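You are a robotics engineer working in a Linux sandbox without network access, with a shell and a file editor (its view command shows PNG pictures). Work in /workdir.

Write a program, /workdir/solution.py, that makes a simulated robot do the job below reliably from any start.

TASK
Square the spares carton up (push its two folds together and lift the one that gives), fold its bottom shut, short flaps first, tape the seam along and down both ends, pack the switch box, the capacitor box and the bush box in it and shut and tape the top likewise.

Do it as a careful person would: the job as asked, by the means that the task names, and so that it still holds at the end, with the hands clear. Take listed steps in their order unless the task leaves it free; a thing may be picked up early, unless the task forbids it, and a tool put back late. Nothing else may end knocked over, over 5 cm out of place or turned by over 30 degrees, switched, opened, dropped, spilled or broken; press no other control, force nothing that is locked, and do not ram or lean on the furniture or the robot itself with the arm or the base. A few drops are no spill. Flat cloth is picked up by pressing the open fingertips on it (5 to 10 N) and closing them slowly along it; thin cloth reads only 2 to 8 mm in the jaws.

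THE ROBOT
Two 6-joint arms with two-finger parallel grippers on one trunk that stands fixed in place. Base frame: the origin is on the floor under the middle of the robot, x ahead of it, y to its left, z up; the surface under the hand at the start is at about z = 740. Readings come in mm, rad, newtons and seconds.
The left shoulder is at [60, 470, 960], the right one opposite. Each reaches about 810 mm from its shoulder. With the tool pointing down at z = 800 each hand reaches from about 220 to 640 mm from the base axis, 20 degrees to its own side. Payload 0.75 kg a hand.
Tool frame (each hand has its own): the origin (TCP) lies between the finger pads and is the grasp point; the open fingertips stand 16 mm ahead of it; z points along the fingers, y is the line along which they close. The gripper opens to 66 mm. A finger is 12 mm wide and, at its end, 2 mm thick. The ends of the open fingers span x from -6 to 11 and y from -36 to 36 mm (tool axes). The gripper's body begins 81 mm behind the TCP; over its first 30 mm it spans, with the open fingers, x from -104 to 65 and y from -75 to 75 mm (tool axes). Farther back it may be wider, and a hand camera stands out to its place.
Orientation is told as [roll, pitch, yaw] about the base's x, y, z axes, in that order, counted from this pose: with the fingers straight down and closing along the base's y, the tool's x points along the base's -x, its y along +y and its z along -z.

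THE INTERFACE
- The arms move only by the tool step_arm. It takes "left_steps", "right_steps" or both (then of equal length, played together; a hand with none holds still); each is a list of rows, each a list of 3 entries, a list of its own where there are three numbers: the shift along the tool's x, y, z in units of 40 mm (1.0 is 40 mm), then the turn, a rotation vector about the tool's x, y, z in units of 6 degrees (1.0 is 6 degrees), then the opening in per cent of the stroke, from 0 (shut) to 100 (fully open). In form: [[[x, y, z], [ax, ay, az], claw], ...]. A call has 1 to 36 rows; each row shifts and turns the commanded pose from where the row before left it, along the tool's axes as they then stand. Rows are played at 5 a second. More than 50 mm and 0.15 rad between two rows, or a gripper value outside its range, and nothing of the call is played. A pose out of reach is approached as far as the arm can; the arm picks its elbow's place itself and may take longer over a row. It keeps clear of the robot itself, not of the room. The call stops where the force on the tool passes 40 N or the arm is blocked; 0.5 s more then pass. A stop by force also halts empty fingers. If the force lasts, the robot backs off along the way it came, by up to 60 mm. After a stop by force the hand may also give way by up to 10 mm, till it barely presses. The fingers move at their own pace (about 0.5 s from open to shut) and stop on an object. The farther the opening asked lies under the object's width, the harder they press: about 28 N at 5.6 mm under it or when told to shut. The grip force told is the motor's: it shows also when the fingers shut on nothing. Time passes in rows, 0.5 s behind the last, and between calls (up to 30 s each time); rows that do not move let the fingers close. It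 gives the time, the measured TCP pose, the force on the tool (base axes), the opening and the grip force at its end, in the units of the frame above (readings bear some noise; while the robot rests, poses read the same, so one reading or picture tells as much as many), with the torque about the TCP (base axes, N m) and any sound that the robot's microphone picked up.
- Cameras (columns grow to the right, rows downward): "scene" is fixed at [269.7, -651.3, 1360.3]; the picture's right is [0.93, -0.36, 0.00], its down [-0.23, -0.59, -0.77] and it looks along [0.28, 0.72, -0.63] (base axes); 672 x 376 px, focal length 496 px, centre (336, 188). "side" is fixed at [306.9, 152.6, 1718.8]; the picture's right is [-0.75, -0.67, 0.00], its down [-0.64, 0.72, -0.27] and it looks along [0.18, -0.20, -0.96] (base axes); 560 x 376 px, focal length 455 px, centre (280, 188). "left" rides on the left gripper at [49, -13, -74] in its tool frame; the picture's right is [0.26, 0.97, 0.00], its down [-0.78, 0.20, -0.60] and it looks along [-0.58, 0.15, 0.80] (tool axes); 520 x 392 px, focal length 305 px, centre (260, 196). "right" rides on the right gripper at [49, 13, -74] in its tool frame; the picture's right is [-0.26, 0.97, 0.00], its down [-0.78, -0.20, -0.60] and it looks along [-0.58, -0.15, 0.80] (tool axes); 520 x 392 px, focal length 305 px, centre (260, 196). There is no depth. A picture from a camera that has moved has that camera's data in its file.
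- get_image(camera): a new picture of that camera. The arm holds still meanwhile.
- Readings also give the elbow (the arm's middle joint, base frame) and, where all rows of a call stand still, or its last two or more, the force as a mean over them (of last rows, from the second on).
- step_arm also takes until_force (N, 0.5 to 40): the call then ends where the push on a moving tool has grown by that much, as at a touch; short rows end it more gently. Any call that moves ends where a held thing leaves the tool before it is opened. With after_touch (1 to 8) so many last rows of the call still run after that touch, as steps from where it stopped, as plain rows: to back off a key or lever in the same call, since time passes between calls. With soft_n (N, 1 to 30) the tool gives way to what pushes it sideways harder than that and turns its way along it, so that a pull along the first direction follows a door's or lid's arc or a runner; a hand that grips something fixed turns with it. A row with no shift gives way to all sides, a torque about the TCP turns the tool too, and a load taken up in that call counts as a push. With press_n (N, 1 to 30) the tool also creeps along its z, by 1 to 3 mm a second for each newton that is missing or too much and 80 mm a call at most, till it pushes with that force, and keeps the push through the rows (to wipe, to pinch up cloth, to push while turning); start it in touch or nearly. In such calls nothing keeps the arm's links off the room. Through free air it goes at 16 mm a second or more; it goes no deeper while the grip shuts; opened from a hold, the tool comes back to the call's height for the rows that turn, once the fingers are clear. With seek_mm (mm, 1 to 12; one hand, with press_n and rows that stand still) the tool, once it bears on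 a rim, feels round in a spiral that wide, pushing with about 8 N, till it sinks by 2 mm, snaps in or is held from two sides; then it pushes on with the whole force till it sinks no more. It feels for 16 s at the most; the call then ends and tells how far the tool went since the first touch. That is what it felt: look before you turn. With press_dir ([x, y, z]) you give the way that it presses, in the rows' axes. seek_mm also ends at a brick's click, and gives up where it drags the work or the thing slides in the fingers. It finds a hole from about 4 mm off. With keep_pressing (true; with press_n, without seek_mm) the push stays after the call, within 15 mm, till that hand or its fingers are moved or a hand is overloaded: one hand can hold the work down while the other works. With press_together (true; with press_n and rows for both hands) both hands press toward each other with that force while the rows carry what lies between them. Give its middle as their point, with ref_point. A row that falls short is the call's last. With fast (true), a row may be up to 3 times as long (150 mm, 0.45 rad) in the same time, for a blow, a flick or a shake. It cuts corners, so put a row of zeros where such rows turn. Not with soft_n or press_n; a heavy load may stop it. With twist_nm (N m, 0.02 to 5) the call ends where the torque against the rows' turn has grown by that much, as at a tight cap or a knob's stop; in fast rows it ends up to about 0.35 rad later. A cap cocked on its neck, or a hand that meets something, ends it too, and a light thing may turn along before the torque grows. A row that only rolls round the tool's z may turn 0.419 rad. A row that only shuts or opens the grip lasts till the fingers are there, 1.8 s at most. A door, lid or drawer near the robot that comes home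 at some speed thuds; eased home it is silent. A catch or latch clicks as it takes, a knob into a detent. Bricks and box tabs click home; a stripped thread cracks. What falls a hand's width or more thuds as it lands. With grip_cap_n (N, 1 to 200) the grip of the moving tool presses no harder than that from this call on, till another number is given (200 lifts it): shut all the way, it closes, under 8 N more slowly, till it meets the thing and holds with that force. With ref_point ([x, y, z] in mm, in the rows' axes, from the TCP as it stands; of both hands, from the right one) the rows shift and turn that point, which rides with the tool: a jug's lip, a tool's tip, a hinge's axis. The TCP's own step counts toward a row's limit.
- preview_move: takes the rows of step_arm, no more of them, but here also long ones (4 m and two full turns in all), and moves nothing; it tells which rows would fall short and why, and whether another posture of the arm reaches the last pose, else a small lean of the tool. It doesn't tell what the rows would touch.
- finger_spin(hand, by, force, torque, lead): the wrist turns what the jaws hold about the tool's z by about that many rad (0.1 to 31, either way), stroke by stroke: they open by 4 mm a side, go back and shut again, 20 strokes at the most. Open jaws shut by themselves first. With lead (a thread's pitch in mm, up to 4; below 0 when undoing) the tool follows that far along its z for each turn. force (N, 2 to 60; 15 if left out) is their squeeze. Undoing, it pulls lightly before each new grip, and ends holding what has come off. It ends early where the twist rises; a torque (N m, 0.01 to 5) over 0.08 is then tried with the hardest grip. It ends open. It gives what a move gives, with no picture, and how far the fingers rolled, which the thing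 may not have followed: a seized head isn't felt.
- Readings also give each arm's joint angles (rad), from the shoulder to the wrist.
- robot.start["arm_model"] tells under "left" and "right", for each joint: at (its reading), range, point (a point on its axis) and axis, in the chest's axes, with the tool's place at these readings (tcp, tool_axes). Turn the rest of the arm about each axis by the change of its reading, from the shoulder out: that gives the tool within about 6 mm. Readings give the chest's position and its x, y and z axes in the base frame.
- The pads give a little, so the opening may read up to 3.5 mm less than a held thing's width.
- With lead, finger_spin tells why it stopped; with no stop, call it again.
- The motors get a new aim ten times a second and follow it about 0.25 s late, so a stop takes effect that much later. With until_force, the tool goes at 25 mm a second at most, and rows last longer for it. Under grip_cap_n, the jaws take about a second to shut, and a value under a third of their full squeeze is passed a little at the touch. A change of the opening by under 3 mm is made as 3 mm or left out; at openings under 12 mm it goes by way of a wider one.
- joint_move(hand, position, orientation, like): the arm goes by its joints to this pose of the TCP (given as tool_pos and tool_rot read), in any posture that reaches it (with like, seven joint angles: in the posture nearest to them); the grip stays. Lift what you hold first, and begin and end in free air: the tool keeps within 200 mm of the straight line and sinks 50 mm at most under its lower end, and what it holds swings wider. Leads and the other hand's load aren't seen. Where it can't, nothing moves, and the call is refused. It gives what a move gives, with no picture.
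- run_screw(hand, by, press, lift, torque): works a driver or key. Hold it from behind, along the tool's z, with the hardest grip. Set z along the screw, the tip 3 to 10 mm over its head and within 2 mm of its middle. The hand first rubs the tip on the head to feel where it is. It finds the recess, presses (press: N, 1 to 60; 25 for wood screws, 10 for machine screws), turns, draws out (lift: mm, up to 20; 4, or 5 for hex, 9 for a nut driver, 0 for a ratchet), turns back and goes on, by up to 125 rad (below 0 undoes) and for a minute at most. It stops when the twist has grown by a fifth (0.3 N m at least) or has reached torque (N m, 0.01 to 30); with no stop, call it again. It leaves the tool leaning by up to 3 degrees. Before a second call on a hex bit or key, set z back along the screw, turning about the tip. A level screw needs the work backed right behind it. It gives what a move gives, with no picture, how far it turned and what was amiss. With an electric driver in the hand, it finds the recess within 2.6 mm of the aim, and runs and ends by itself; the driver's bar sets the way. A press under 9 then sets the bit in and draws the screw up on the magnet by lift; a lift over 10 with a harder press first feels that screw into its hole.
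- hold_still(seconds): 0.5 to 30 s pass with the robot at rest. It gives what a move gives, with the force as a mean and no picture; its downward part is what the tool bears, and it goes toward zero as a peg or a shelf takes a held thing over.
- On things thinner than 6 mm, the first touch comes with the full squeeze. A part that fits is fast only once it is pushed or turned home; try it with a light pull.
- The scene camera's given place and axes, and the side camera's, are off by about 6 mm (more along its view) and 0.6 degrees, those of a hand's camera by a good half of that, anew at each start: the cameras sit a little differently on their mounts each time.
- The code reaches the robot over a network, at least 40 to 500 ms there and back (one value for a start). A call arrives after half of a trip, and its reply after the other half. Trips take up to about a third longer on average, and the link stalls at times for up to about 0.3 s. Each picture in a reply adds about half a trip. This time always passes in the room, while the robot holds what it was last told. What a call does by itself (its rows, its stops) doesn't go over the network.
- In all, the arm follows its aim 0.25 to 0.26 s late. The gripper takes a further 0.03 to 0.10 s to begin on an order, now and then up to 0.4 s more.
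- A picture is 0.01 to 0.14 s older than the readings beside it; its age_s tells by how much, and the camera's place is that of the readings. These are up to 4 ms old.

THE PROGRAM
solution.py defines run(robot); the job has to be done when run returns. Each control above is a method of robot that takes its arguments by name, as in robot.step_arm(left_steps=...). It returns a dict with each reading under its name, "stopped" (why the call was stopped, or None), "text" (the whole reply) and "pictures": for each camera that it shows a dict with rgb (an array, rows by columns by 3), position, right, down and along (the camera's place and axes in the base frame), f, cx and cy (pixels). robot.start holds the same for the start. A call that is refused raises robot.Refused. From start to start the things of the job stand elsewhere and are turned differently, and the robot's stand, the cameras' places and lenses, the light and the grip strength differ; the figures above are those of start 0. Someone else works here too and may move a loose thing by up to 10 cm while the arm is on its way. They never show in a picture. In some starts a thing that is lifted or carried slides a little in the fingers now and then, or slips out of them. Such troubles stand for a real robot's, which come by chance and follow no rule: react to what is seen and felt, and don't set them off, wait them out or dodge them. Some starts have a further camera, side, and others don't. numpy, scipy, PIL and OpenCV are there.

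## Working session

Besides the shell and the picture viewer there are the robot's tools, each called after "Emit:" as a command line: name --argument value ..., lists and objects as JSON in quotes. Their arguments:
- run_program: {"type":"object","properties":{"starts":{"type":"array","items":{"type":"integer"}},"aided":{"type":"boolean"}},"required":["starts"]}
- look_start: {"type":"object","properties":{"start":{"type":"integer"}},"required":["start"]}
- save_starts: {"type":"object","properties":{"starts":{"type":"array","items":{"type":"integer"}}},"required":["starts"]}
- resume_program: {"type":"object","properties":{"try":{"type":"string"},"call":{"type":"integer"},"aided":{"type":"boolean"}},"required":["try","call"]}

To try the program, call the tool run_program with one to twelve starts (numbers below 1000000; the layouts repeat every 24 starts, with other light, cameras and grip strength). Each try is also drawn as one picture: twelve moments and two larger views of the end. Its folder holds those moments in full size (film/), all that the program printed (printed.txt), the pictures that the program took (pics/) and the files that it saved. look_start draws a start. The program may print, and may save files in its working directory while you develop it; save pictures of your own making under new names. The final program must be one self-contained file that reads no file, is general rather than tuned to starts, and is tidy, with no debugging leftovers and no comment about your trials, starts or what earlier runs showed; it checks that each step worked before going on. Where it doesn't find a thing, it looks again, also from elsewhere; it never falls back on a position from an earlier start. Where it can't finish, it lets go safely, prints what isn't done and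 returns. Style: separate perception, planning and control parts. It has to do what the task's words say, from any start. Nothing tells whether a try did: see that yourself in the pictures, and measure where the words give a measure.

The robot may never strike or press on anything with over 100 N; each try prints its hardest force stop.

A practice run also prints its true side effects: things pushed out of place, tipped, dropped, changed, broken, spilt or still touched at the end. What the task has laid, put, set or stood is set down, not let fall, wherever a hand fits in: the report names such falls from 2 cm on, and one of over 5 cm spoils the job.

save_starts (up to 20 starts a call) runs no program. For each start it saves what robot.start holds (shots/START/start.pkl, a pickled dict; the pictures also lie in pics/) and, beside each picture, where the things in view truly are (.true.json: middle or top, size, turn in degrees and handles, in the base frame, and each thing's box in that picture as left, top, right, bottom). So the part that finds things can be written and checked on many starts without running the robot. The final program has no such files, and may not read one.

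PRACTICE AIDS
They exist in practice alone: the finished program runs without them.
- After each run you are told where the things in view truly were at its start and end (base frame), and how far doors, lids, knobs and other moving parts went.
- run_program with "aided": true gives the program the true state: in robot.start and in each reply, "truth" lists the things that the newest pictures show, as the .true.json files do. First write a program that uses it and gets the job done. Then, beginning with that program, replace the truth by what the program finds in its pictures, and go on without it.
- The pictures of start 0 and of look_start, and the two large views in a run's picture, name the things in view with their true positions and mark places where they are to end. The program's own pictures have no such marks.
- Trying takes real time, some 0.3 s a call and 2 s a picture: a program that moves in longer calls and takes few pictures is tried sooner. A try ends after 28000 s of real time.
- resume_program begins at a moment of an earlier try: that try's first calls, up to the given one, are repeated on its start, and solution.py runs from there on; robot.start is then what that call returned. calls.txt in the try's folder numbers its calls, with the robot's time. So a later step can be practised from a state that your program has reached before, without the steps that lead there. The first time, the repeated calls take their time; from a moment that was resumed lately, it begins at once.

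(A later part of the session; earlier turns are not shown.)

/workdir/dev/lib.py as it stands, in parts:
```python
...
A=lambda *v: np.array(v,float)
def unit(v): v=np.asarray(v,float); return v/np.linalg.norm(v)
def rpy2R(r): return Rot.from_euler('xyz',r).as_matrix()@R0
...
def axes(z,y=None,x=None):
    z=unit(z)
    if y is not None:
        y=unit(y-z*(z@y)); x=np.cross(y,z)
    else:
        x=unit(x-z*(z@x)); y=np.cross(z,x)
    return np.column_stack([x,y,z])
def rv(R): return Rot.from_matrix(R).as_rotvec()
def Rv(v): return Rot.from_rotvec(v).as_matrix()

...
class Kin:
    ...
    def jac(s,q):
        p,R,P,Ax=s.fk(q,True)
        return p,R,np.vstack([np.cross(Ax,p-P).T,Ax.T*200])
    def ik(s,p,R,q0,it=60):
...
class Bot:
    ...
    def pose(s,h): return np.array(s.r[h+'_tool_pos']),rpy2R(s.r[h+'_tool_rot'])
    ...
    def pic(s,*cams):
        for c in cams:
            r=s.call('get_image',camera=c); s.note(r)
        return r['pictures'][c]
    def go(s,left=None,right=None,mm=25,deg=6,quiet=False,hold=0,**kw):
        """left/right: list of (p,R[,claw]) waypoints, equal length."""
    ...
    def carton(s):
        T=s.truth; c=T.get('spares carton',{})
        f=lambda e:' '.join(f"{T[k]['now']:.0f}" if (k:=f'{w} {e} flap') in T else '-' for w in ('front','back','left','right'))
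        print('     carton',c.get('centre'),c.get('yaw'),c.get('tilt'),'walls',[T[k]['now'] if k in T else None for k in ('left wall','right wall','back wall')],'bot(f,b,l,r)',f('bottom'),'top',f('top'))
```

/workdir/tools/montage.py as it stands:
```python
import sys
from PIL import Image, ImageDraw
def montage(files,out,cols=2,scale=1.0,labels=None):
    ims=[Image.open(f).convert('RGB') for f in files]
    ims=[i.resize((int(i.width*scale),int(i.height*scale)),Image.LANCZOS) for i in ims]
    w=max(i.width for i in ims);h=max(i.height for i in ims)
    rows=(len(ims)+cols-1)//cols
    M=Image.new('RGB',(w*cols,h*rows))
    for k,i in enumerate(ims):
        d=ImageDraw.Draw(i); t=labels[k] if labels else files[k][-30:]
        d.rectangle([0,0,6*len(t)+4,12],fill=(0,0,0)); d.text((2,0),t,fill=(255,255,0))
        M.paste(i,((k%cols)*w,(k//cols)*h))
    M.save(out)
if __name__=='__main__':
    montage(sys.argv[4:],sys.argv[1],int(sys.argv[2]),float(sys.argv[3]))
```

Emit:
run_program --starts '[22]' --aided true

```text
start 22: the program ran to its end; ended at 31 s after 25 calls; force stops 0; side effects: spares carton is still touched; spares carton right is still touched; spares carton left is still touched; boxed bushes is still touched; spares carton back bottom is still touched; picture: runs/005_start22/film.png
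truly, at the start (base frame, mm): spares carton middle [452.0, 30.0, 742.0], turned -90.0 degrees; switch box middle [537.0, 285.0, 762.0], turned -87.0 degrees; spares carton inside top [410.0, 30.0, 818.0], turned -90.0 degrees; capacitor box middle [367.0, 285.0, 761.0], turned -93.0 degrees; bush box middle [452.0, 285.0, 759.0], turned -90.0 degrees; spares tray middle [452.0, 285.0, 746.0], turned -90.0 degrees; spares carton back bottom flap middle [366.0, -120.0, 751.0], turned to 0.0 degrees (shut 90.0, open 0.0); spares carton front bottom flap middle [366.0, 30.0, 742.0], turned to 0.0 degrees (shut 90.0, open 0.0); spares carton left bottom flap middle [370.0, 65.0, 748.0], turned to 0.0 degrees (shut 90.0, open 0.0); spares carton back wall middle [452.0, -120.0, 751.0], turned to 178.0 degrees (shut 90.0, open 0.0); spares carton left wall middle [452.0, 65.0, 748.0], turned to 2.0 degrees (shut 90.0, open 0.0); spares carton back top flap middle [539.0, -120.0, 751.0], turned to 0.0 degrees (shut 90.0, open 0.0); spares carton front top flap middle [539.0, 30.0, 742.0], turned to 0.0 degrees (shut 90.0, open 0.0); spares carton left top flap middle [535.0, 65.0, 748.0], turned to 0.0 degrees (shut 90.0, open 0.0); leaflet middle [742.0, -45.0, 873.0], turned -90.0 degrees; red tape gun middle [472.0, -375.0, 769.0], turned 0.0 degrees
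truly, at the end (base frame, mm): spares carton middle [474.0, 34.0, 815.0], turned -78.0 degrees; switch box middle [540.0, 276.0, 762.0], turned -87.0 degrees; spares carton inside top [444.0, 65.0, 891.0], turned -78.0 degrees; capacitor box middle [370.0, 276.0, 761.0], turned -94.0 degrees; bush box middle [451.0, 262.0, 759.0], turned -92.0 degrees; spares carton right bottom flap middle [433.0, -113.0, 941.0], turned to 0.2 degrees (shut 90.0, open 0.0); spares carton left wall middle [471.0, 92.0, 830.0], turned to 28.9 degrees (shut 90.0, open 0.0); spares carton right wall middle [513.0, -105.0, 923.0], turned to 28.9 degrees (shut 90.0, open 0.0); spares carton back bottom flap middle [426.0, -55.0, 957.0], turned to 0.0 degrees (shut 90.0, open 0.0); spares carton back wall middle [510.0, -46.0, 939.0], turned to 151.1 degrees (shut 90.0, open 0.0); spares carton left top flap middle [551.0, 101.0, 812.0], turned to 0.8 degrees (shut 90.0, open 0.0); spares carton left bottom flap middle [391.0, 84.0, 848.0], turned to 0.0 degrees (shut 90.0, open 0.0); spares carton front top flap middle [558.0, 44.0, 797.0], turned to 0.8 degrees (shut 90.0, open 0.0); spares tray middle [455.0, 276.0, 746.0], turned -90.0 degrees; spares carton front bottom flap middle [390.0, 25.0, 834.0], turned to 0.5 degrees (shut 90.0, open 0.0); spares carton right top flap middle [593.0, -96.0, 905.0], turned to 0.0 degrees (shut 90.0, open 0.0)
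truly, parts that move: spares carton back bottom flap turns from 90 (shut) to 0 (open) degrees: 0 at the start, 0 to 0 on the way, 0 at the end; spares carton front bottom flap turns from 90 (shut) to 0 (open) degrees: 0 at the start, 0 to 0.5 on the way, 0.5 at the end; spares carton left bottom flap turns from 90 (shut) to 0 (open) degrees: 0 at the start, 0 to 0 on the way, 0 at the end; spares carton back wall turns from 90 (shut) to 0 (open) degrees: 178 at the start, 120.8 to 178 on the way, 151.1 at the end; spares carton left wall turns from 90 (shut) to 0 (open) degrees: 2 at the start, 2 to 59.2 on the way, 28.9 at the end; spares carton back top flap turns from 90 (shut) to 0 (open) degrees: 0 at the start, 0 to 0 on the way, 0 at the end; spares carton front top flap turns from 90 (shut) to 0 (open) degrees: 0 at the start, 0 to 1 on the way, 0.8 at the end; spares carton left top flap turns from 90 (shut) to 0 (open) degrees: 0 at the start, -0.2 to 1.1 on the way, 0.8 at the end
1 walls [2.0, None, 178.0] bot(f,b,l,r) 0 0 0 - top 0 0 0 -
     carton [447.0, 35.0, 743.0] -88.0 1 walls [2.0, 2.0, 178.0] bot(f,b,l,r) 0 0 0 - top 0 0 0 0
#13 t=15.9 | l [466.3 150.6 761.2] err [14.3 13.4  4.9] [ 0.3 -0.7  1. ] F [0.7 7.  6.2] op 66.0 | r [ 455.6 -236.6  762.1] err [  3.6 -11.1  -6.9] [-0.6  0.5 -0.5] F [ 3.1 -6.5 -2.3] op 66.0
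     carton [449.0, 31.0, 744.0] -89.0 1 walls [2.0, 2.0, 178.0] bot(f,b,l,r) 0 0 0 - top 0 0 0 0
#14 t=17.4 | l [467.4 150.  761.7] err [15.4 12.4  5.6] [ 0.  -1.   1.2] F [2.3 6.6 9.5] op 66.0 | r [ 455.4 -237.6  771.2] err [  3.4 -13.2  -9.7] [-0.7  0.7 -0.8] F [ 3.8 -6.2 -2.8] op 66.0
     carton [449.0, 30.0, 747.0] -89.0 2 walls [2.0, 2.0, 178.0] bot(f,b,l,r) 0 0 0 - top 0 0 -0 0
#15 t=19.1 | l [469.  152.8 762.3] err [17.  14.3  6.7] [ 0.4 -1.2  1.3] F [2.4 8.5 7.3] op 66.0 | r [ 456.7 -234.3  795.1] err [  4.7 -15.2  -8.9] [-0.8  0.6 -0.9] F [ 2.6 -8.5 -1.5] op 66.0
     carton [451.0, 33.0, 754.0] -89.0 5 walls [2.0, 2.0, 178.0] bot(f,b,l,r) 0 0 0 - top 0 0 -0 0
#17 t=21.1 | l [471.5 155.6 763.4] err [19.5 16.3  8.4] [ 0.3 -1.5  1.6] F [ 0.4 10.3  9. ] op 66.0 | r [ 459.6 -229.6  817.7] err [  7.6 -19.9  -7.9] [-0.6  0.2 -1.3] F [ 2.8 -9.3 -0.4] op 66.0
     carton [453.0, 37.0, 761.0] -89.0 9 walls [2.0, 2.0, 178.0] bot(f,b,l,r) 0 0 0 - top 1 0 -0 0
#18 t=23.2 | l [475.4 160.6 764.5] err [23.4 20.2 10.4] [-0.1 -1.7  2.4] F [ 0.6 12.6 12.4] op 66.0 | r [ 464.3 -221.7  842.8] err [ 12.3 -32.9 -10.8] [-1.6  0.4 -2.3] F [ -0.3 -15.1   0.9] op 66.0
     carton [456.0, 43.0, 770.0] -88.0 13 walls [2.0, 2.0, 177.9] bot(f,b,l,r) 0 0 0 - top 1 0 -0 0
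#20 t=25.6 | l [475.  154.8 767.7] err [23.  13.3 14.6] [-0.2 -2.2  2.1] F [ 0.9  6.5 14. ] op 66.0 | r [ 457.9 -171.8  871.9] err [  5.9 -10.7  -2.9] [-0.1  0.2 -1.2] F [-0.8 -4.4  1.3] op 66.0
     carton [454.0, 32.0, 745.0] -89.0 2 walls [59.2, 59.2, 120.8] bot(f,b,l,r) 0 0 0 - top 1 0 1 0
#21 t=27.7 | l [475.7 148.3 778.5] err [23.7  5.8 26.5] [-1.2 -3.   1.6] F [-2.4  8.1 25.5] op 66.0 | r [ 452.2 -132.6  889.8] err [ 0.2 -4.1  2.3] [ 0.2  0.3 -0.6] F [-2.2 -2.5  1. ] op 66.0
     carton [455.0, 29.0, 789.0] -88.0 16 walls [43.6, 43.6, 136.4] bot(f,b,l,r) 0 0 0 - top 1 0 1 0
#22 t=29.8 | l [478.4 145.  788.9] err [26.4  1.7 38.1] [-2.  -3.8  1.7] F [-3.5  7.1 35.3] op 66.0 | r [453.1 -97.8 893.1] err [ 1.1 -4.5  2.2] [ 0.1  0.3 -0.6] F [-2.8 -3.1  1.3] op 66.0
     carton [474.0, 34.0, 815.0] -78.0 29 walls [28.9, 28.9, 151.1] bot(f,b,l,r) 0 0 0 - top 1 0 1 0
```

```bash
cd /workdir; head -14 runs/005_start22/printed.txt | cut -c1-210; P=runs/005_start22/pics; python3 tools/montage.py view/a.png 2 1.2 $(ls $P/*scene.png | sed -n '3,6p')
```

```text
#1 t=3.0 | l [451.4 180.  865. ] err [-0.6  3.2  0.5] [0.2 0.1 0.3] F [-3.5  1.4  0.3] op 66.0 | r [ 451.3 -257.1  869.7] err [-0.7  3.4  4.7] [ 0.8 -0.5 -0.1] F [-0.4  0.1  2.2] op 66.0
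#2 t=4.5 | l [455.7 168.7 788.5] err [3.7 1.9 4. ] [ 0.2 -0.3  0.1] F [-0.1  0.6  0.7] op 66.0 | r [ 454.1 -253.6  789.9] err [2.1 1.9 4.9] [ 0.9 -0.5 -0.3] F [ 0.  -0.1  0.4] op 66.0
#4 t=6.1 | l [455.5 168.5 769.8] err [3.5 1.7 3.3] [ 0.1 -0.2  0.1] F [-1.2  0.6  0.9] op 66.0 | r [ 453.3 -253.1  770.4] err [1.3 2.4 3.4] [ 0.9 -0.3 -0.2] F [-0.9 -0.7  0. ] op 66.0
#5 t=7.5 | l [455.1 168.7 764. ] err [3.1 1.9 3.5] [ 0.1 -0.1  0.1] F [-0.9  1.5  0.9] op 66.0 | r [ 453.4 -252.9  764.9] err [1.4 2.6 3.9] [ 0.9 -0.2 -0.3] F [-1.7 -0.3  1.3] op 66.0
#6 t=8.8 | l [454.9 168.8 761. ] err [2.9 2.  6.5] [ 0.1 -0.2 -0.1] F [-4.2  4.2  8.1] op 66.0 | r [ 452.7 -253.1  760.3] err [0.7 2.4 5.3] [ 0.8 -0.2 -0.2] F [-3.1 -3.3  5.7] op 65.8
#7 t=10.6 | l [457.3 166.6 760.7] err [5.3 9.8 4.2] [0.3 0.1 0.3] F [-5.8  6.7  8. ] op 66.0 | r [ 453.8 -248.6  760.6] err [ 1.8 -3.1  3.6] [ 0.7 -0.2 -0.6] F [-3.1 -3.7  3. ] op 66.0
     carton [452.0, 30.0, 742.0] -90.0 0 walls [2.0, None, 178.0] bot(f,b,l,r) 0 0 0 - top 0 0 0 -
#8 t=12.0 | l [460.8 159.9 760.8] err [ 8.8 13.1  4.3] [ 0.3 -0.1  0.8] F [-3.6  7.   8.5] op 66.0 | r [ 453.1 -236.4  760.6] err [ 1.1 -0.9  3.6] [ 0.7 -0.3 -0.2] F [-2.4 -1.7  2. ] op 66.0
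     carton [452.0, 33.0, 742.0] -90.0 0 walls [2.0, None, 178.0] bot(f,b,l,r) 0 0 0 - top 0 0 0 -
#9 t=13.5 | l [464.3 154.4 760.5] err [12.3 17.6  4. ] [ 0.5 -0.3  1.1] F [-3.6 10.7  9.6] op 66.0 | r [ 454.4 -232.3  760.8] err [ 2.4 -6.8  3.8] [ 0.4 -0.2 -0.3] F [-5.3 -6.8  6.4] op 65.8
     carton [446.0, 35.0, 743.0] -88.0 1 walls [2.0, None, 178.0] bot(f,b,l,r) 0 0 0 - top 0 0 0 -
     carton [447.0, 35.0, 743.0] -88.0 1 walls [2.0, 2.0, 178.0] bot(f,b,l,r) 0 0 0 - top 0 0 0 0
#13 t=15.9 | l [466.3 150.6 761.2] err [14.3 13.4  4.9] [ 0.3 -0.7  1. ] F [0.7 7.  6.2] op 66.0 | r [ 455.6 -236.6  762.1] err [  3.6 -11.1  -6.9] [-0.6  0.5 -0.5] F [ 3.1 -6.5 -2.3] op 66.0
     carton [449.0, 31.0, 744.0] -89.0 1 walls [2.0, 2.0, 178.0] bot(f,b,l,r) 0 0 0 - top 0 0 0 0
```

View /workdir/view/a.png

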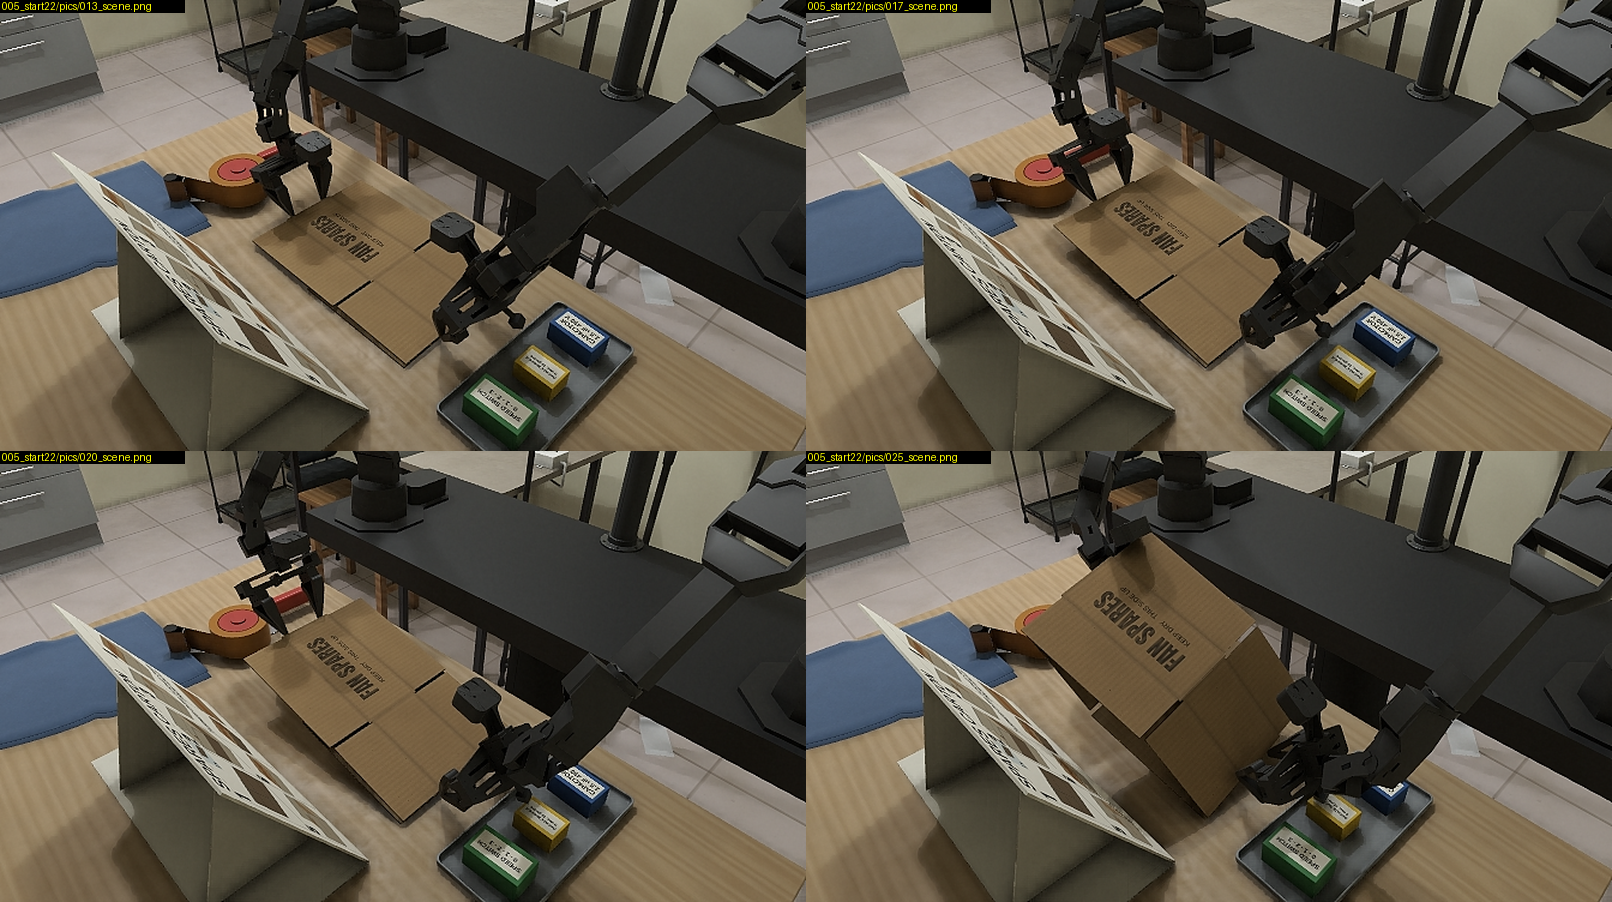

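```bash
cd /workdir; cat >> dev/lib.py <<'E'
sd=lambda a:np.sin(np.radians(a)); cd=lambda a:np.cos(np.radians(a))
import builtins
def print(*a):
    with open('log.txt','a') as f: builtins.print(*a,file=f)
def at(p,R,off=(0,0,16),claw=None):
    q=np.array(p,float)-R@np.array(off,float)
    return (q,R) if claw is None else (q,R,claw)
E
cat > solution.py <<'E'
import sys; sys.path.insert(0,'/workdir/dev')
from lib import *
def run(robot):
    b=Bot(robot)
    RL=lambda t:axes(A(0,-sd(t),-cd(t)),x=Y)
    RR=lambda t:axes(A(0,sd(t),-cd(t)),x=-X)
    lo=lambda p,t,o=50:at(p,RR(t),(0,-o/2,16),o/0.66)
    b.go(left=at([452,170,850],RL(25)),right=lo([452,-255,850],25),mm=40,deg=8)
    b.go(left=at([452,160,770],RL(25)),right=lo([452,-250,770],25))
    b.go(left=at([452,160,742],RL(25)),right=lo([452,-250,742],25),hold=2)
    b.go(left=at([440,125,742],RL(25)),right=lo([452,-222,742],25),hold=2,mm=5); b.carton()
    b.pic('right','scene')
    b.go(left=at([440,110,742],RL(25)),right=lo([452,-235,790],50),hold=2,mm=5); b.carton()
    b.go(left=at([435,90,742],RL(25)),right=lo([452,-240,810],75),hold=2,mm=5); b.carton()
    b.pic('right','scene')
    def sq(a,yl=60,push=10):
        c=A(452,yl-220-150*cd(a),743+150*sd(a))
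        t=min(90,75+a/3)
        R=RR(t)
        b.go(left=at([446,yl-push,742],RL(25+max(0,a-30)*0.45)),right=at(c+A(0,push,0),R,(0,0,16-min(30,25/np.tan(np.radians(a/2)))),50/.66),hold=2,mm=8,deg=4); print('   a',a); b.carton()
    for a in (45,60,75,90): sq(a)
    b.pic('scene','side')
    for a in (75,60,45,90,105,120,135): sq(a)
    b.pic('scene','side')
    for a in (120,105,90,75,60): sq(a)
    b.pic('scene','left','right')
E
```

```text
(no output)
```

Emit:
run_program --starts '[22]' --aided true

```text
start 22: the program ran to its end; ended at 57 s after 33 calls; force stops 0; side effects: spares carton right is still touched; spares carton left is still touched; picture: runs/006_start22/film.png
truly, at the start (base frame, mm): spares carton middle [452.0, 30.0, 742.0], turned -90.0 degrees; switch box middle [537.0, 285.0, 762.0], turned -87.0 degrees; spares carton inside top [410.0, 30.0, 818.0], turned -90.0 degrees; capacitor box middle [367.0, 285.0, 761.0], turned -93.0 degrees; bush box middle [452.0, 285.0, 759.0], turned -90.0 degrees; spares tray middle [452.0, 285.0, 746.0], turned -90.0 degrees; spares carton back bottom flap middle [366.0, -120.0, 751.0], turned to 0.0 degrees (shut 90.0, open 0.0); spares carton front bottom flap middle [366.0, 30.0, 742.0], turned to 0.0 degrees (shut 90.0, open 0.0); spares carton left bottom flap middle [370.0, 65.0, 748.0], turned to 0.0 degrees (shut 90.0, open 0.0); spares carton back wall middle [452.0, -120.0, 751.0], turned to 178.0 degrees (shut 90.0, open 0.0); spares carton left wall middle [452.0, 65.0, 748.0], turned to 2.0 degrees (shut 90.0, open 0.0); spares carton back top flap middle [539.0, -120.0, 751.0], turned to 0.0 degrees (shut 90.0, open 0.0); spares carton front top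 flap middle [539.0, 30.0, 742.0], turned to 0.0 degrees (shut 90.0, open 0.0); spares carton left top flap middle [535.0, 65.0, 748.0], turned to 0.0 degrees (shut 90.0, open 0.0); leaflet middle [742.0, -45.0, 873.0], turned -90.0 degrees; red tape gun middle [472.0, -375.0, 769.0], turned 0.0 degrees
truly, at the end (base frame, mm): spares carton middle [453.0, -36.0, 786.0], turned -91.0 degrees; switch box middle [537.0, 285.0, 762.0], turned -87.0 degrees; spares carton inside top [411.0, -4.0, 856.0], turned -91.0 degrees; capacitor box middle [367.0, 285.0, 761.0], turned -93.0 degrees; bush box middle [452.0, 285.0, 759.0], turned -90.0 degrees; spares carton right wall middle [451.0, -204.0, 863.0], turned to 2.0 degrees (shut 90.0, open 0.0); spares carton back wall middle [452.0, -169.0, 855.0], turned to 178.0 degrees (shut 90.0, open 0.0); spares carton left wall middle [453.0, -1.0, 778.0], turned to 2.0 degrees (shut 90.0, open 0.0); spares carton right bottom flap middle [369.0, -203.0, 863.0], turned to 0.5 degrees (shut 90.0, open 0.0); spares carton right top flap middle [534.0, -205.0, 863.0], turned to 0.1 degrees (shut 90.0, open 0.0); spares carton back bottom flap middle [365.0, -168.0, 855.0], turned to -0.1 degrees (shut 90.0, open 0.0); spares carton back top flap middle [538.0, -170.0, 855.0], turned to 0.0 degrees (shut 90.0, open 0.0); spares carton left top flap middle [536.0, -2.0, 777.0], turned to 0.6 degrees (shut 90.0, open 0.0); spares carton left bottom flap middle [371.0, 0.0, 778.0], turned to 0.0 degrees (shut 90.0, open 0.0); spares carton front top flap middle [539.0, -37.0, 786.0], turned to -0.5 degrees (shut 90.0, open 0.0); spares carton front bottom flap middle [367.0, -35.0, 786.0], turned to -0.0 degrees (shut 90.0, open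 0.0)
truly, parts that move: spares carton back bottom flap turns from 90 (shut) to 0 (open) degrees: 0 at the start, -0.1 to 0 on the way, -0.1 at the end; spares carton front bottom flap turns from 90 (shut) to 0 (open) degrees: 0 at the start, 0 to 0 on the way, -0 at the end; spares carton left bottom flap turns from 90 (shut) to 0 (open) degrees: 0 at the start, 0 to 0 on the way, 0 at the end; spares carton back wall turns from 90 (shut) to 0 (open) degrees: 178 at the start, 178 to 178 on the way, 178 at the end; spares carton left wall turns from 90 (shut) to 0 (open) degrees: 2 at the start, 2 to 2 on the way, 2 at the end; spares carton back top flap turns from 90 (shut) to 0 (open) degrees: 0 at the start, 0 to 0 on the way, 0 at the end; spares carton front top flap turns from 90 (shut) to 0 (open) degrees: 0 at the start, -0.5 to 0.3 on the way, -0.5 at the end; spares carton left top flap turns from 90 (shut) to 0 (open) degrees: 0 at the start, 0 to 0.7 on the way, 0.6 at the end
```

```bash
cd /workdir; cat > tools/last.sh <<'E'
#!/bin/bash
ls -d /workdir/runs/*/ | tail -${1:-1} | head -1
E
chmod +x tools/last.sh; R=$(tools/last.sh); cut -c1-190 $R/log.txt | sed 's/ op [0-9.]*//g; s/bot(f.*//'; P=$R/pics; python3 tools/montage.py view/a.png 3 0.9 $(ls $P/*scene.png | sed -n '2,6p') $(ls $P/*side.png | sed -n '3p')
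```

```text
#1 t=3.0 | l [451.8 180.4 865.6] err [-0.2  3.6  1.1] [0.5 0.3 0.3] F [-3.5  1.4  0.2] | r [ 451.6 -235.7  879.8] err [-0.4  3.4  4.7] [ 0.5 -0.4 -0.1] F [-0.4  0.   2.2]
#2 t=4.5 | l [456.  168.7 788.4] err [4.  1.9 3.9] [ 0.1 -0.4  0.3] F [0.  0.6 0.7] | r [ 453.8 -232.4  799.9] err [1.8 1.7 4.8] [ 0.7 -0.3 -0.4] F [ 0.  -0.1  0.4]
#3 t=6.0 | l [455.  169.  761.1] err [3.  2.2 4.6] [ 0.2 -0.2  0.2] F [-2.7  4.2  7.2] | r [ 453.1 -231.6  771.1] err [1.1 2.5 4. ] [ 0.7 -0.  -0.4] F [-0.2 -0.2  1.5]
#4 t=8.8 | l [451.9 147.8 760.6] err [11.9 16.   4.1] [ 0.5 -0.3  1.4] F [-3.7  7.9  6.4] | r [ 453.8 -214.2  768.1] err [ 1.8 -8.1  1. ] [ 0.1  0.2 -0.6] F [-3.3 -6.5  1.8]
     carton [450.0, 28.0, 742.0] -89.0 0 walls [2.0, None, 178.0] 
#7 t=12.8 | l [448.2 126.  760.6] err [8.2 9.2 4.1] [ 0.3 -0.4  0.8] F [-2.1  5.4  5.1] | r [ 449.7 -228.2  813.8] err [-2.3  3.  -5.6] [ 0.4  0.8 -0.2] F [ 2.8 -0.1 -2.8]
     carton [442.0, 7.0, 758.0] -87.0 8 walls [2.0, None, 178.0] 
#8 t=15.1 | l [441.9 103.6 760. ] err [6.9 6.8 3.5] [ 0.2 -0.4  0.7] F [-1.9  4.6  3.8] | r [ 449.8 -240.8  844.9] err [-2.2  8.2  6.6] [ 1.2 -0.3  0.5] F [-2.2  0.6  7.3]
     carton [437.0, -15.0, 767.0] -86.0 13 walls [2.0, None, 178.0] 
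#11 t=17.8 | l [451.9  63.3 760.8] err [5.9 4.9 5.2] [ 0.4 -0.2  0.8] F [-3.2  2.7  5.3] | r [ 461.5 -246.1  869.8] err [ 9.5 -4.  20.7] [ 1.9 -1.7 -1.5] F [-5.2 -6.1 22.6]
   a 45
     carton [447.0, -51.0, 781.0] -85.0 21 walls [2.0, 2.0, 178.0] 
#12 t=19.9 | l [452.3  60.8 762.2] err [6.3 0.8 7.7] [-0.1 -0.4  0.3] F [0.3 3.2 7.7] | r [ 458.9 -219.9  870. ] err [ 6.9 -8.9 -2.9] [ 0.8  0.6 -1.9] F [ 2.5 -4.8 -2.3]
   a 60
     carton [445.0, -51.0, 785.0] -86.0 23 walls [2.0, 2.0, 178.0] 
#13 t=22.0 | l [458.3  67.3 763.6] err [12.3  5.9 10.3] [-0.4 -0.9  0.7] F [-1.9  7.2 10.1] | r [ 469.5 -202.5  886.9] err [ 17.5 -27.7  -1. ] [ 1.   0.8 -4.3] F [ -0.6 -13.3   3.3] 
   a 75
     carton [450.0, -41.0, 792.0] -86.0 27 walls [2.0, 2.0, 178.0] 
#14 t=24.1 | l [468.9  78.7 764.4] err [22.9 16.1 12.5] [-0.5 -0.9  2.2] F [-3.  14.5 14.9] | r [ 484.6 -188.3  894.7] err [ 32.6 -47.3   1.7] [ 0.7  0.5 -6.3] F [ -0.4 -23.5   6.8] 
   a 90
     carton [460.0, -29.0, 794.0] -85.0 29 walls [2.0, 2.0, 178.0] 
#17 t=26.8 | l [467.5  77.6 763.9] err [21.5 16.2 10.6] [-0.7 -0.5  2.5] F [-4.1 11.1 14.1] | r [ 469.5 -191.2  890.2] err [ 17.5 -16.4   2.3] [ 0.6 -0.4 -3.6] F [ 4.4 -8.2  1.5]
   a 75
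     carton [457.0, -31.0, 793.0] -87.0 28 walls [2.0, 2.0, 178.0] 
   STOPPED stopped in row 5 (right hand): the held thing left the tool; the commanded pose is now the measured one
#18 t=28.9 | l [463.9  70.3 764.1] err [0. 0. 0.] [0. 0. 0.] F [-0.1  1.4  1.5] | r [ 452.4 -205.4  878.3] err [0. 0. 0.] [0. 0. 0.] F [-0.2  0.  -0.5]
   a 60
     carton [451.0, -40.0, 789.0] -89.0 25 walls [2.0, 2.0, 178.0] 
#19 t=31.2 | l [456.3  64.2 761.9] err [10.3  5.8  6.3] [-0.6 -0.5  1.4] F [-0.6  3.2  5.3] | r [ 449.1 -235.7  852.7] err [-2.9  6.4  3.6] [0.2 0.1 0.5] F [-3.5  1.7  4.1]
   a 45
     carton [446.0, -52.0, 776.0] -88.0 18 walls [2.0, 2.0, 178.0] 
#20 t=35.1 | l [467.8  77.2 764.7] err [21.8 14.6 12.8] [-0.7 -1.3  2.2] F [-2.9 13.5 12.2] | r [ 484.4 -190.4  894. ] err [ 32.4 -49.4   1. ] [ 0.2  0.2 -6.4] F [ -1.7 -22.5   7.6] 
   a 90
     carton [460.0, -30.0, 794.0] -85.0 29 walls [2.0, 2.0, 178.0] 
   STOPPED stopped in row 4 (right hand): the arm was blocked; the commanded pose is now the measured one
#21 t=36.6 | l [474.4  84.7 764.6] err [0. 0. 0.] [0. 0. 0.] F [-1.2  2.6  3.9] | r [ 493.3 -184.4  895.9] err [0. 0. 0.] [0. 0. 0.] F [ 2.1 -0.1 -1.7]
   a 105
     carton [467.0, -23.0, 795.0] -84.0 29 walls [2.0, 2.0, 178.0] 
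   STOPPED stopped in row 11 (right hand): the arm was blocked; the commanded pose is now the measured one
#22 t=39.5 | l [481.8  93.6 765. ] err [0. 0. 0.] [0. 0. 0.] F [-1.7  1.8  3.3] | r [ 511.6 -180.   893.7] err [0. 0. 0.] [0. 0. 0.] F [ 2.1 -0.6 -1.6]
   a 120
     carton [476.0, -16.0, 794.0] -83.0 28 walls [2.0, 2.0, 178.0] 
   STOPPED stopped in row 12 (right hand): the arm was blocked (hand on something outside); the commanded pose is now the measured one
#23 t=42.5 | l [486.4  98.2 772.6] err [0. 0. 0.] [0. 0. 0.] F [-0.1  2.4  4.4] | r [ 527.8 -174.8  888.1] err [0. 0. 0.] [0. 0. 0.] F [ 1.5  0.9 -1.1]
   a 135
     carton [482.0, -7.0, 791.0] -81.0 27 walls [2.0, 2.0, 178.0] 
   STOPPED stopped in row 13 (right hand): the arm was blocked (hand on something outside); the commanded pose is now the measured one
#26 t=46.3 | l [486.7  98.7 772.8] err [0. 0. 0.] [0. 0. 0.] F [-1.   1.4  1.6] | r [ 526.1 -172.7  890.9] err [0. 0. 0.] [0. 0. 0.] F [-0.4 -0.7 -0.1]
   a 120
     carton [482.0, -7.0, 792.0] -82.0 27 walls [2.0, 2.0, 178.0] 
   STOPPED stopped in row 14 (right hand): the arm was blocked; the commanded pose is now the measured one
#27 t=49.8 | l [486.2  96.2 773.1] err [0. 0. 0.] [0. 0. 0.] F [0.1 0.8 0.6] | r [ 507.  -170.6  894.2] err [0. 0. 0.] [0. 0. 0.] F [-1.2 -0.7 -0.5]
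   a 105
     carton [478.0, -8.0, 794.0] -84.0 28 walls [2.0, 2.0, 178.0] 
   STOPPED stopped in row 6 (right hand): the held thing left the tool; the commanded pose is now the measured one
#28 t=52.1 | l [485.   94.  772.4] err [0. 0. 0.] [0. 0. 0.] F [-0.4  1.6  1.3] | r [ 491.3 -173.1  890.6] err [0. 0. 0.] [0. 0. 0.] F [-1.1 -0.6 -0.7]
   a 90
     carton [474.0, -10.0, 793.0] -87.0 28 walls [2.0, 2.0, 178.0] 
   STOPPED stopped in row 3 (right hand): the held thing left the tool; the commanded pose is now the measured one
#29 t=53.8 | l [484.2  92.3 772.1] err [0. 0. 0.] [0. 0. 0.] F [-0.7  0.3  1.5] | r [ 480.2 -175.7  886.5] err [0. 0. 0.] [0. 0. 0.] F [-0.7 -1.   0. ]
   a 75
     carton [471.0, -12.0, 791.0] -88.0 27 walls [2.0, 2.0, 178.0] 
#30 t=56.3 | l [467.8  69.8 769.7] err [21.8  9.8 15.2] [-1.5 -1.3  2.8] F [ 1.4  4.2 12.7] | r [ 453.3 -207.7  875.8] err [1.3 3.3 2.9] [ 0.  -0.4  0.3] F [ 0.9 -0.8  0.9]
   a 60
     carton [453.0, -35.0, 786.0] -91.0 24 walls [2.0, 2.0, 178.0] 
```

View /workdir/view/a.png

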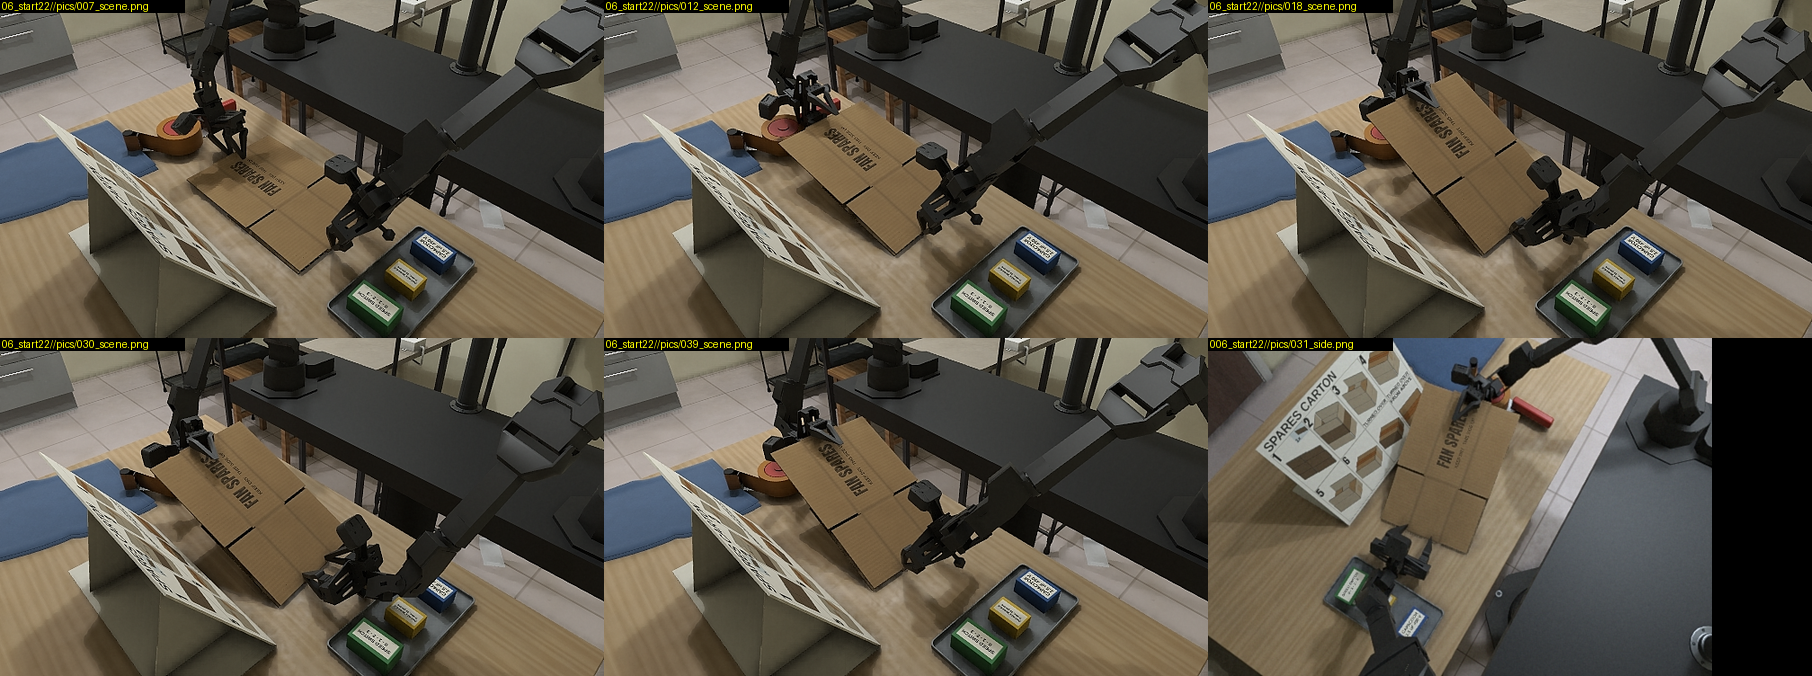

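```bash
cd /workdir; cat > tools/fitk.py <<'E'
import sys,glob; sys.path.insert(0,'/workdir/dev')
from lib import *
from builtins import print
np.set_printoptions(precision=3)
D=[]
for run in sys.argv[1:]:
    m=pickle.load(open(run+'/st/0.pkl','rb'))['r']
    K={h:Kin(m['arm_model'][h],m['chest position']) for h in ('left','right')}
    for f in glob.glob(run+'/st/*.pkl'):
        d=pickle.load(open(f,'rb')); r=d['r']
        if 'left_tool_pos' not in r or r['stopped'] or d['n']==0: continue
        for h in K:
            q=np.array(r[h+'_joint angles'])[[0,1,3,4,5,6]]
            p,R,J=K[h].jac(q); J[3:]/=200
            pm=np.array(r[h+'_tool_pos']); Rm=rpy2R(r[h+'_tool_rot'])
            e=np.r_[pm-d['cmd'][h][0],rv(Rm@d['cmd'][h][1].T)]
            if abs(q[4])<0.25: continue
            qc,_=K[h].ik(d['cmd'][h][0]+p-pm,d['cmd'][h][1],q)
            tau=J.T@np.r_[np.array(r[h+'_contact_force'])/1000,r[h+'_wrist_torque']]
            D.append(np.r_[q-qc,tau,p-pm])
D=np.array(D); print(len(D),'fk err',np.abs(D[:,12:]).max(0))
for j in range(6):
    k,c=np.polyfit(D[:,j],D[:,6+j],1); print(j,'k',round(k,1),'c',round(c,3),'res',np.std(D[:,6+j]-k*D[:,j]-c).round(3),'range',D[:,6+j].min().round(2),D[:,6+j].max().round(2))
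E
python3 tools/fitk.py runs/004* runs/005* runs/006*; python3 -c "
import pickle
print(pickle.load(open('/workdir/runs/006_start22/st/21.pkl','rb'))['r']['text'])"
```

```text
98 fk err [0.967 0.857 1.062]
0 k 76.5 c 0.032 res 0.628 range -8.82 1.38
1 k 189.6 c -0.52 res 1.41 range -15.12 1.5
2 k 111.3 c 0.051 res 0.854 range -5.19 1.85
3 k 8.6 c -0.221 res 0.395 range -2.2 0.91
4 k 65.9 c -0.002 res 0.498 range -0.84 2.2
5 k 4.5 c -0.004 res 0.118 range -0.46 0.47
t: 36.6
left_tool_pos: [474.4, 84.7, 764.6]
left_tool_rot: [0.023, -0.976, -1.53]
left_contact_force: [-1.2, 2.6, 3.9]
left_wrist_torque: [-0.04, 0.15, -0.09]
left_opening: 66.0
left_grasp_force: 0.1
left_joint angles: [0.499, 0.873, 0.0, 1.576, 1.546, 0.773, -2.276]
left_elbow: [295.0, 342.1, 1107.1]
right_tool_pos: [493.3, -184.4, 895.9]
right_tool_rot: [1.569, -0.01, -0.131]
right_contact_force: [2.1, -0.1, -1.7]
right_wrist_torque: [-0.37, -0.01, -0.15]
right_opening: 50.4
right_grasp_force: 4.6
right_joint angles: [0.211, 0.735, 0.0, 1.799, 1.854, 1.377, -1.002]
right_elbow: [300.0, -418.0, 1143.1]
left joints allow a turn about the tool's z of: [0.698, -5.236]
right joints allow a turn about the tool's z of: [4.014, -1.92]
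chest position: [-0.1, 0.0, 959.9]
chest axes: [[1.0, 0.0, 0.0001], [0.0, 1.0, 0.0], [-0.0001, 0.0, 1.0]]
stops so far: 1
stopped in row 4 (right hand): the arm was blocked; the commanded pose is now the measured one
```

```bash
cd /workdir; cat >> dev/lib.py <<'E'
KP=np.array([80,200,120,10,60,6.])
MODEL=pickle.load(open('/workdir/shots/22/start.pkl','rb'))['arm_model']
KIN={h:Kin(MODEL[h]) for h in MODEL}
def ff(b,h,w,F):
    """pose to command so that the hand pushes with F at pose w"""
    q,_=KIN[h].ik(w[0],w[1],b.q(h)); _,_,J=KIN[h].jac(q); J[3:]/=200
    d=J@((J[:3].T@np.array(F,float)/1000)/KP)
    return (w[0]+d[:3],Rv(d[3:])@w[1],*w[2:])
def brief(s,hs):
    t=f"#{s.n}"
    for h in hs:
        p,R=s.pose(h)
        t+=f" |{h[0]} {p.round().astype(int)} e{(p-s.cmd[h][0]).round().astype(int)} F{np.array(s.r[h+'_contact_force']).round().astype(int)}"
    T=s.truth; c=T.get('spares carton',{})
    f=lambda e:' '.join(f"{T[k]['now']:.0f}" if (k:=f'{w} {e} flap') in T else '-' for w in ('front','back','left','right'))
    w=[180-T[k]['now'] if k=='back wall' else T[k]['now'] for k in ('left wall','right wall','back wall') if k in T and any(x['name'].endswith(k) for x in s.last['truth'])]
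    print(t,f"|| {[int(v) for v in c.get('centre',[])]} y{c.get('yaw',0):.0f} t{c.get('tilt')} w{w[0] if w else -1:.0f} B[{f('bottom')}] T[{f('top')}]")
Bot.show=brief
E
cat > solution.py <<'E'
import sys; sys.path.insert(0,'/workdir/dev')
from lib import *
def run(robot):
    b=Bot(robot)
    RL=lambda t:axes(A(0,-sd(t),-cd(t)),x=Y)
    RR=lambda t:axes(A(0,sd(t),-cd(t)),x=-Y)
    b.go(left=at([452,170,850],RL(20)),right=at([452,-255,850],RR(5)),mm=40,deg=8)
    b.go(left=at([452,160,770],RL(20)),right=at([452,-250,770],RR(5)))
    b.go(left=at([452,160,741],RL(20)),right=at([452,-250,739],RR(5)),hold=2)
    def two(yl,pr,F,tl=20,tr=5,**k):
        pl=A(440,yl,742); pr=A(440,*pr); u=unit(pl-pr)*F
        b.go(left=ff(b,'left',at(pl,RL(tl)),-u*A(1,1,0)),right=ff(b,'right',at(pr,RR(tr)),u),hold=2,**k)
    two(146,(-236,740),8,mm=5)
    two(100,(-272,820),10,mm=8)
    two(100,(-272,820),15,mm=4)
    two(100,(-272,820),19,mm=4)
    two(100,(-272,820),23,mm=4)
    b.pic('scene')
    def sq(a,F=2,yl=60):
        two(yl+6,(yl-226-150*cd(a),735+150*sd(a)),F,tl=20+max(0,a-30)*0.5,tr=5,mm=10,deg=4)
    for a in (60,75,90): sq(a)
    b.pic('scene')
    for a in (75,60,45,90,105,120): sq(a)
    b.pic('scene')
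    for a in (105,90,75,60,45): sq(a)
    b.pic('scene')
E
```

```text
(no output)
```

Emit:
run_program --starts '[22]' --aided true

```text
start 22: the program ran to its end; ended at 49 s after 26 calls; force stops 0; side effects: spares carton left is still touched; spares carton left bottom is still touched; picture: runs/007_start22/film.png
truly, at the start (base frame, mm): spares carton middle [452.0, 30.0, 742.0], turned -90.0 degrees; switch box middle [537.0, 285.0, 762.0], turned -87.0 degrees; spares carton inside top [410.0, 30.0, 818.0], turned -90.0 degrees; capacitor box middle [367.0, 285.0, 761.0], turned -93.0 degrees; bush box middle [452.0, 285.0, 759.0], turned -90.0 degrees; spares tray middle [452.0, 285.0, 746.0], turned -90.0 degrees; spares carton back bottom flap middle [366.0, -120.0, 751.0], turned to 0.0 degrees (shut 90.0, open 0.0); spares carton front bottom flap middle [366.0, 30.0, 742.0], turned to 0.0 degrees (shut 90.0, open 0.0); spares carton left bottom flap middle [370.0, 65.0, 748.0], turned to 0.0 degrees (shut 90.0, open 0.0); spares carton back wall middle [452.0, -120.0, 751.0], turned to 178.0 degrees (shut 90.0, open 0.0); spares carton left wall middle [452.0, 65.0, 748.0], turned to 2.0 degrees (shut 90.0, open 0.0); spares carton back top flap middle [539.0, -120.0, 751.0], turned to 0.0 degrees (shut 90.0, open 0.0); spares carton front top flap middle [539.0, 30.0, 742.0], turned to 0.0 degrees (shut 90.0, open 0.0); spares carton left top flap middle [535.0, 65.0, 748.0], turned to 0.0 degrees (shut 90.0, open 0.0); leaflet middle [742.0, -45.0, 873.0], turned -90.0 degrees; red tape gun middle [472.0, -375.0, 769.0], turned 0.0 degrees
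truly, at the end (base frame, mm): spares carton middle [450.0, 39.0, 742.0], turned -92.0 degrees; switch box middle [537.0, 285.0, 762.0], turned -87.0 degrees; spares carton inside top [408.0, 40.0, 818.0], turned -92.0 degrees; capacitor box middle [367.0, 285.0, 761.0], turned -93.0 degrees; bush box middle [452.0, 285.0, 759.0], turned -90.0 degrees; spares carton left wall middle [451.0, 74.0, 748.0], turned to 2.0 degrees (shut 90.0, open 0.0); spares carton left bottom flap middle [368.0, 77.0, 748.0], turned to 0.2 degrees (shut 90.0, open 0.0); spares carton front bottom flap middle [363.0, 42.0, 742.0], turned to 0.1 degrees (shut 90.0, open 0.0); spares carton left top flap middle [533.0, 71.0, 748.0], turned to 0.0 degrees (shut 90.0, open 0.0); spares carton front top flap middle [536.0, 36.0, 742.0], turned to 0.0 degrees (shut 90.0, open 0.0); red tape gun middle [472.0, -375.0, 769.0], turned 0.0 degrees; spares carton right wall middle [444.0, -146.0, 744.0], turned to 2.0 degrees (shut 90.0, open 0.0); spares carton back wall middle [445.0, -111.0, 751.0], turned to 178.0 degrees (shut 90.0, open 0.0); spares carton right bottom flap middle [361.0, -143.0, 744.0], turned to -0.0 degrees (shut 90.0, open 0.0); spares carton right top flap middle [526.0, -149.0, 744.0], turned to -0.0 degrees (shut 90.0, open 0.0); spares carton back bottom flap middle [359.0, -108.0, 751.0], turned to 0.0 degrees (shut 90.0, open 0.0)
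truly, parts that move: spares carton back bottom flap turns from 90 (shut) to 0 (open) degrees: 0 at the start, 0 to 0 on the way, 0 at the end; spares carton front bottom flap turns from 90 (shut) to 0 (open) degrees: 0 at the start, 0 to 0.4 on the way, 0.1 at the end; spares carton left bottom flap turns from 90 (shut) to 0 (open) degrees: 0 at the start, 0 to 0.3 on the way, 0.2 at the end; spares carton back wall turns from 90 (shut) to 0 (open) degrees: 178 at the start, 178 to 178 on the way, 178 at the end; spares carton left wall turns from 90 (shut) to 0 (open) degrees: 2 at the start, 2 to 2 on the way, 2 at the end; spares carton back top flap turns from 90 (shut) to 0 (open) degrees: 0 at the start, 0 to 0 on the way, 0 at the end; spares carton front top flap turns from 90 (shut) to 0 (open) degrees: 0 at the start, 0 to 0 on the way, 0 at the end; spares carton left top flap turns from 90 (shut) to 0 (open) degrees: 0 at the start, 0 to 0 on the way, 0 at the end
```

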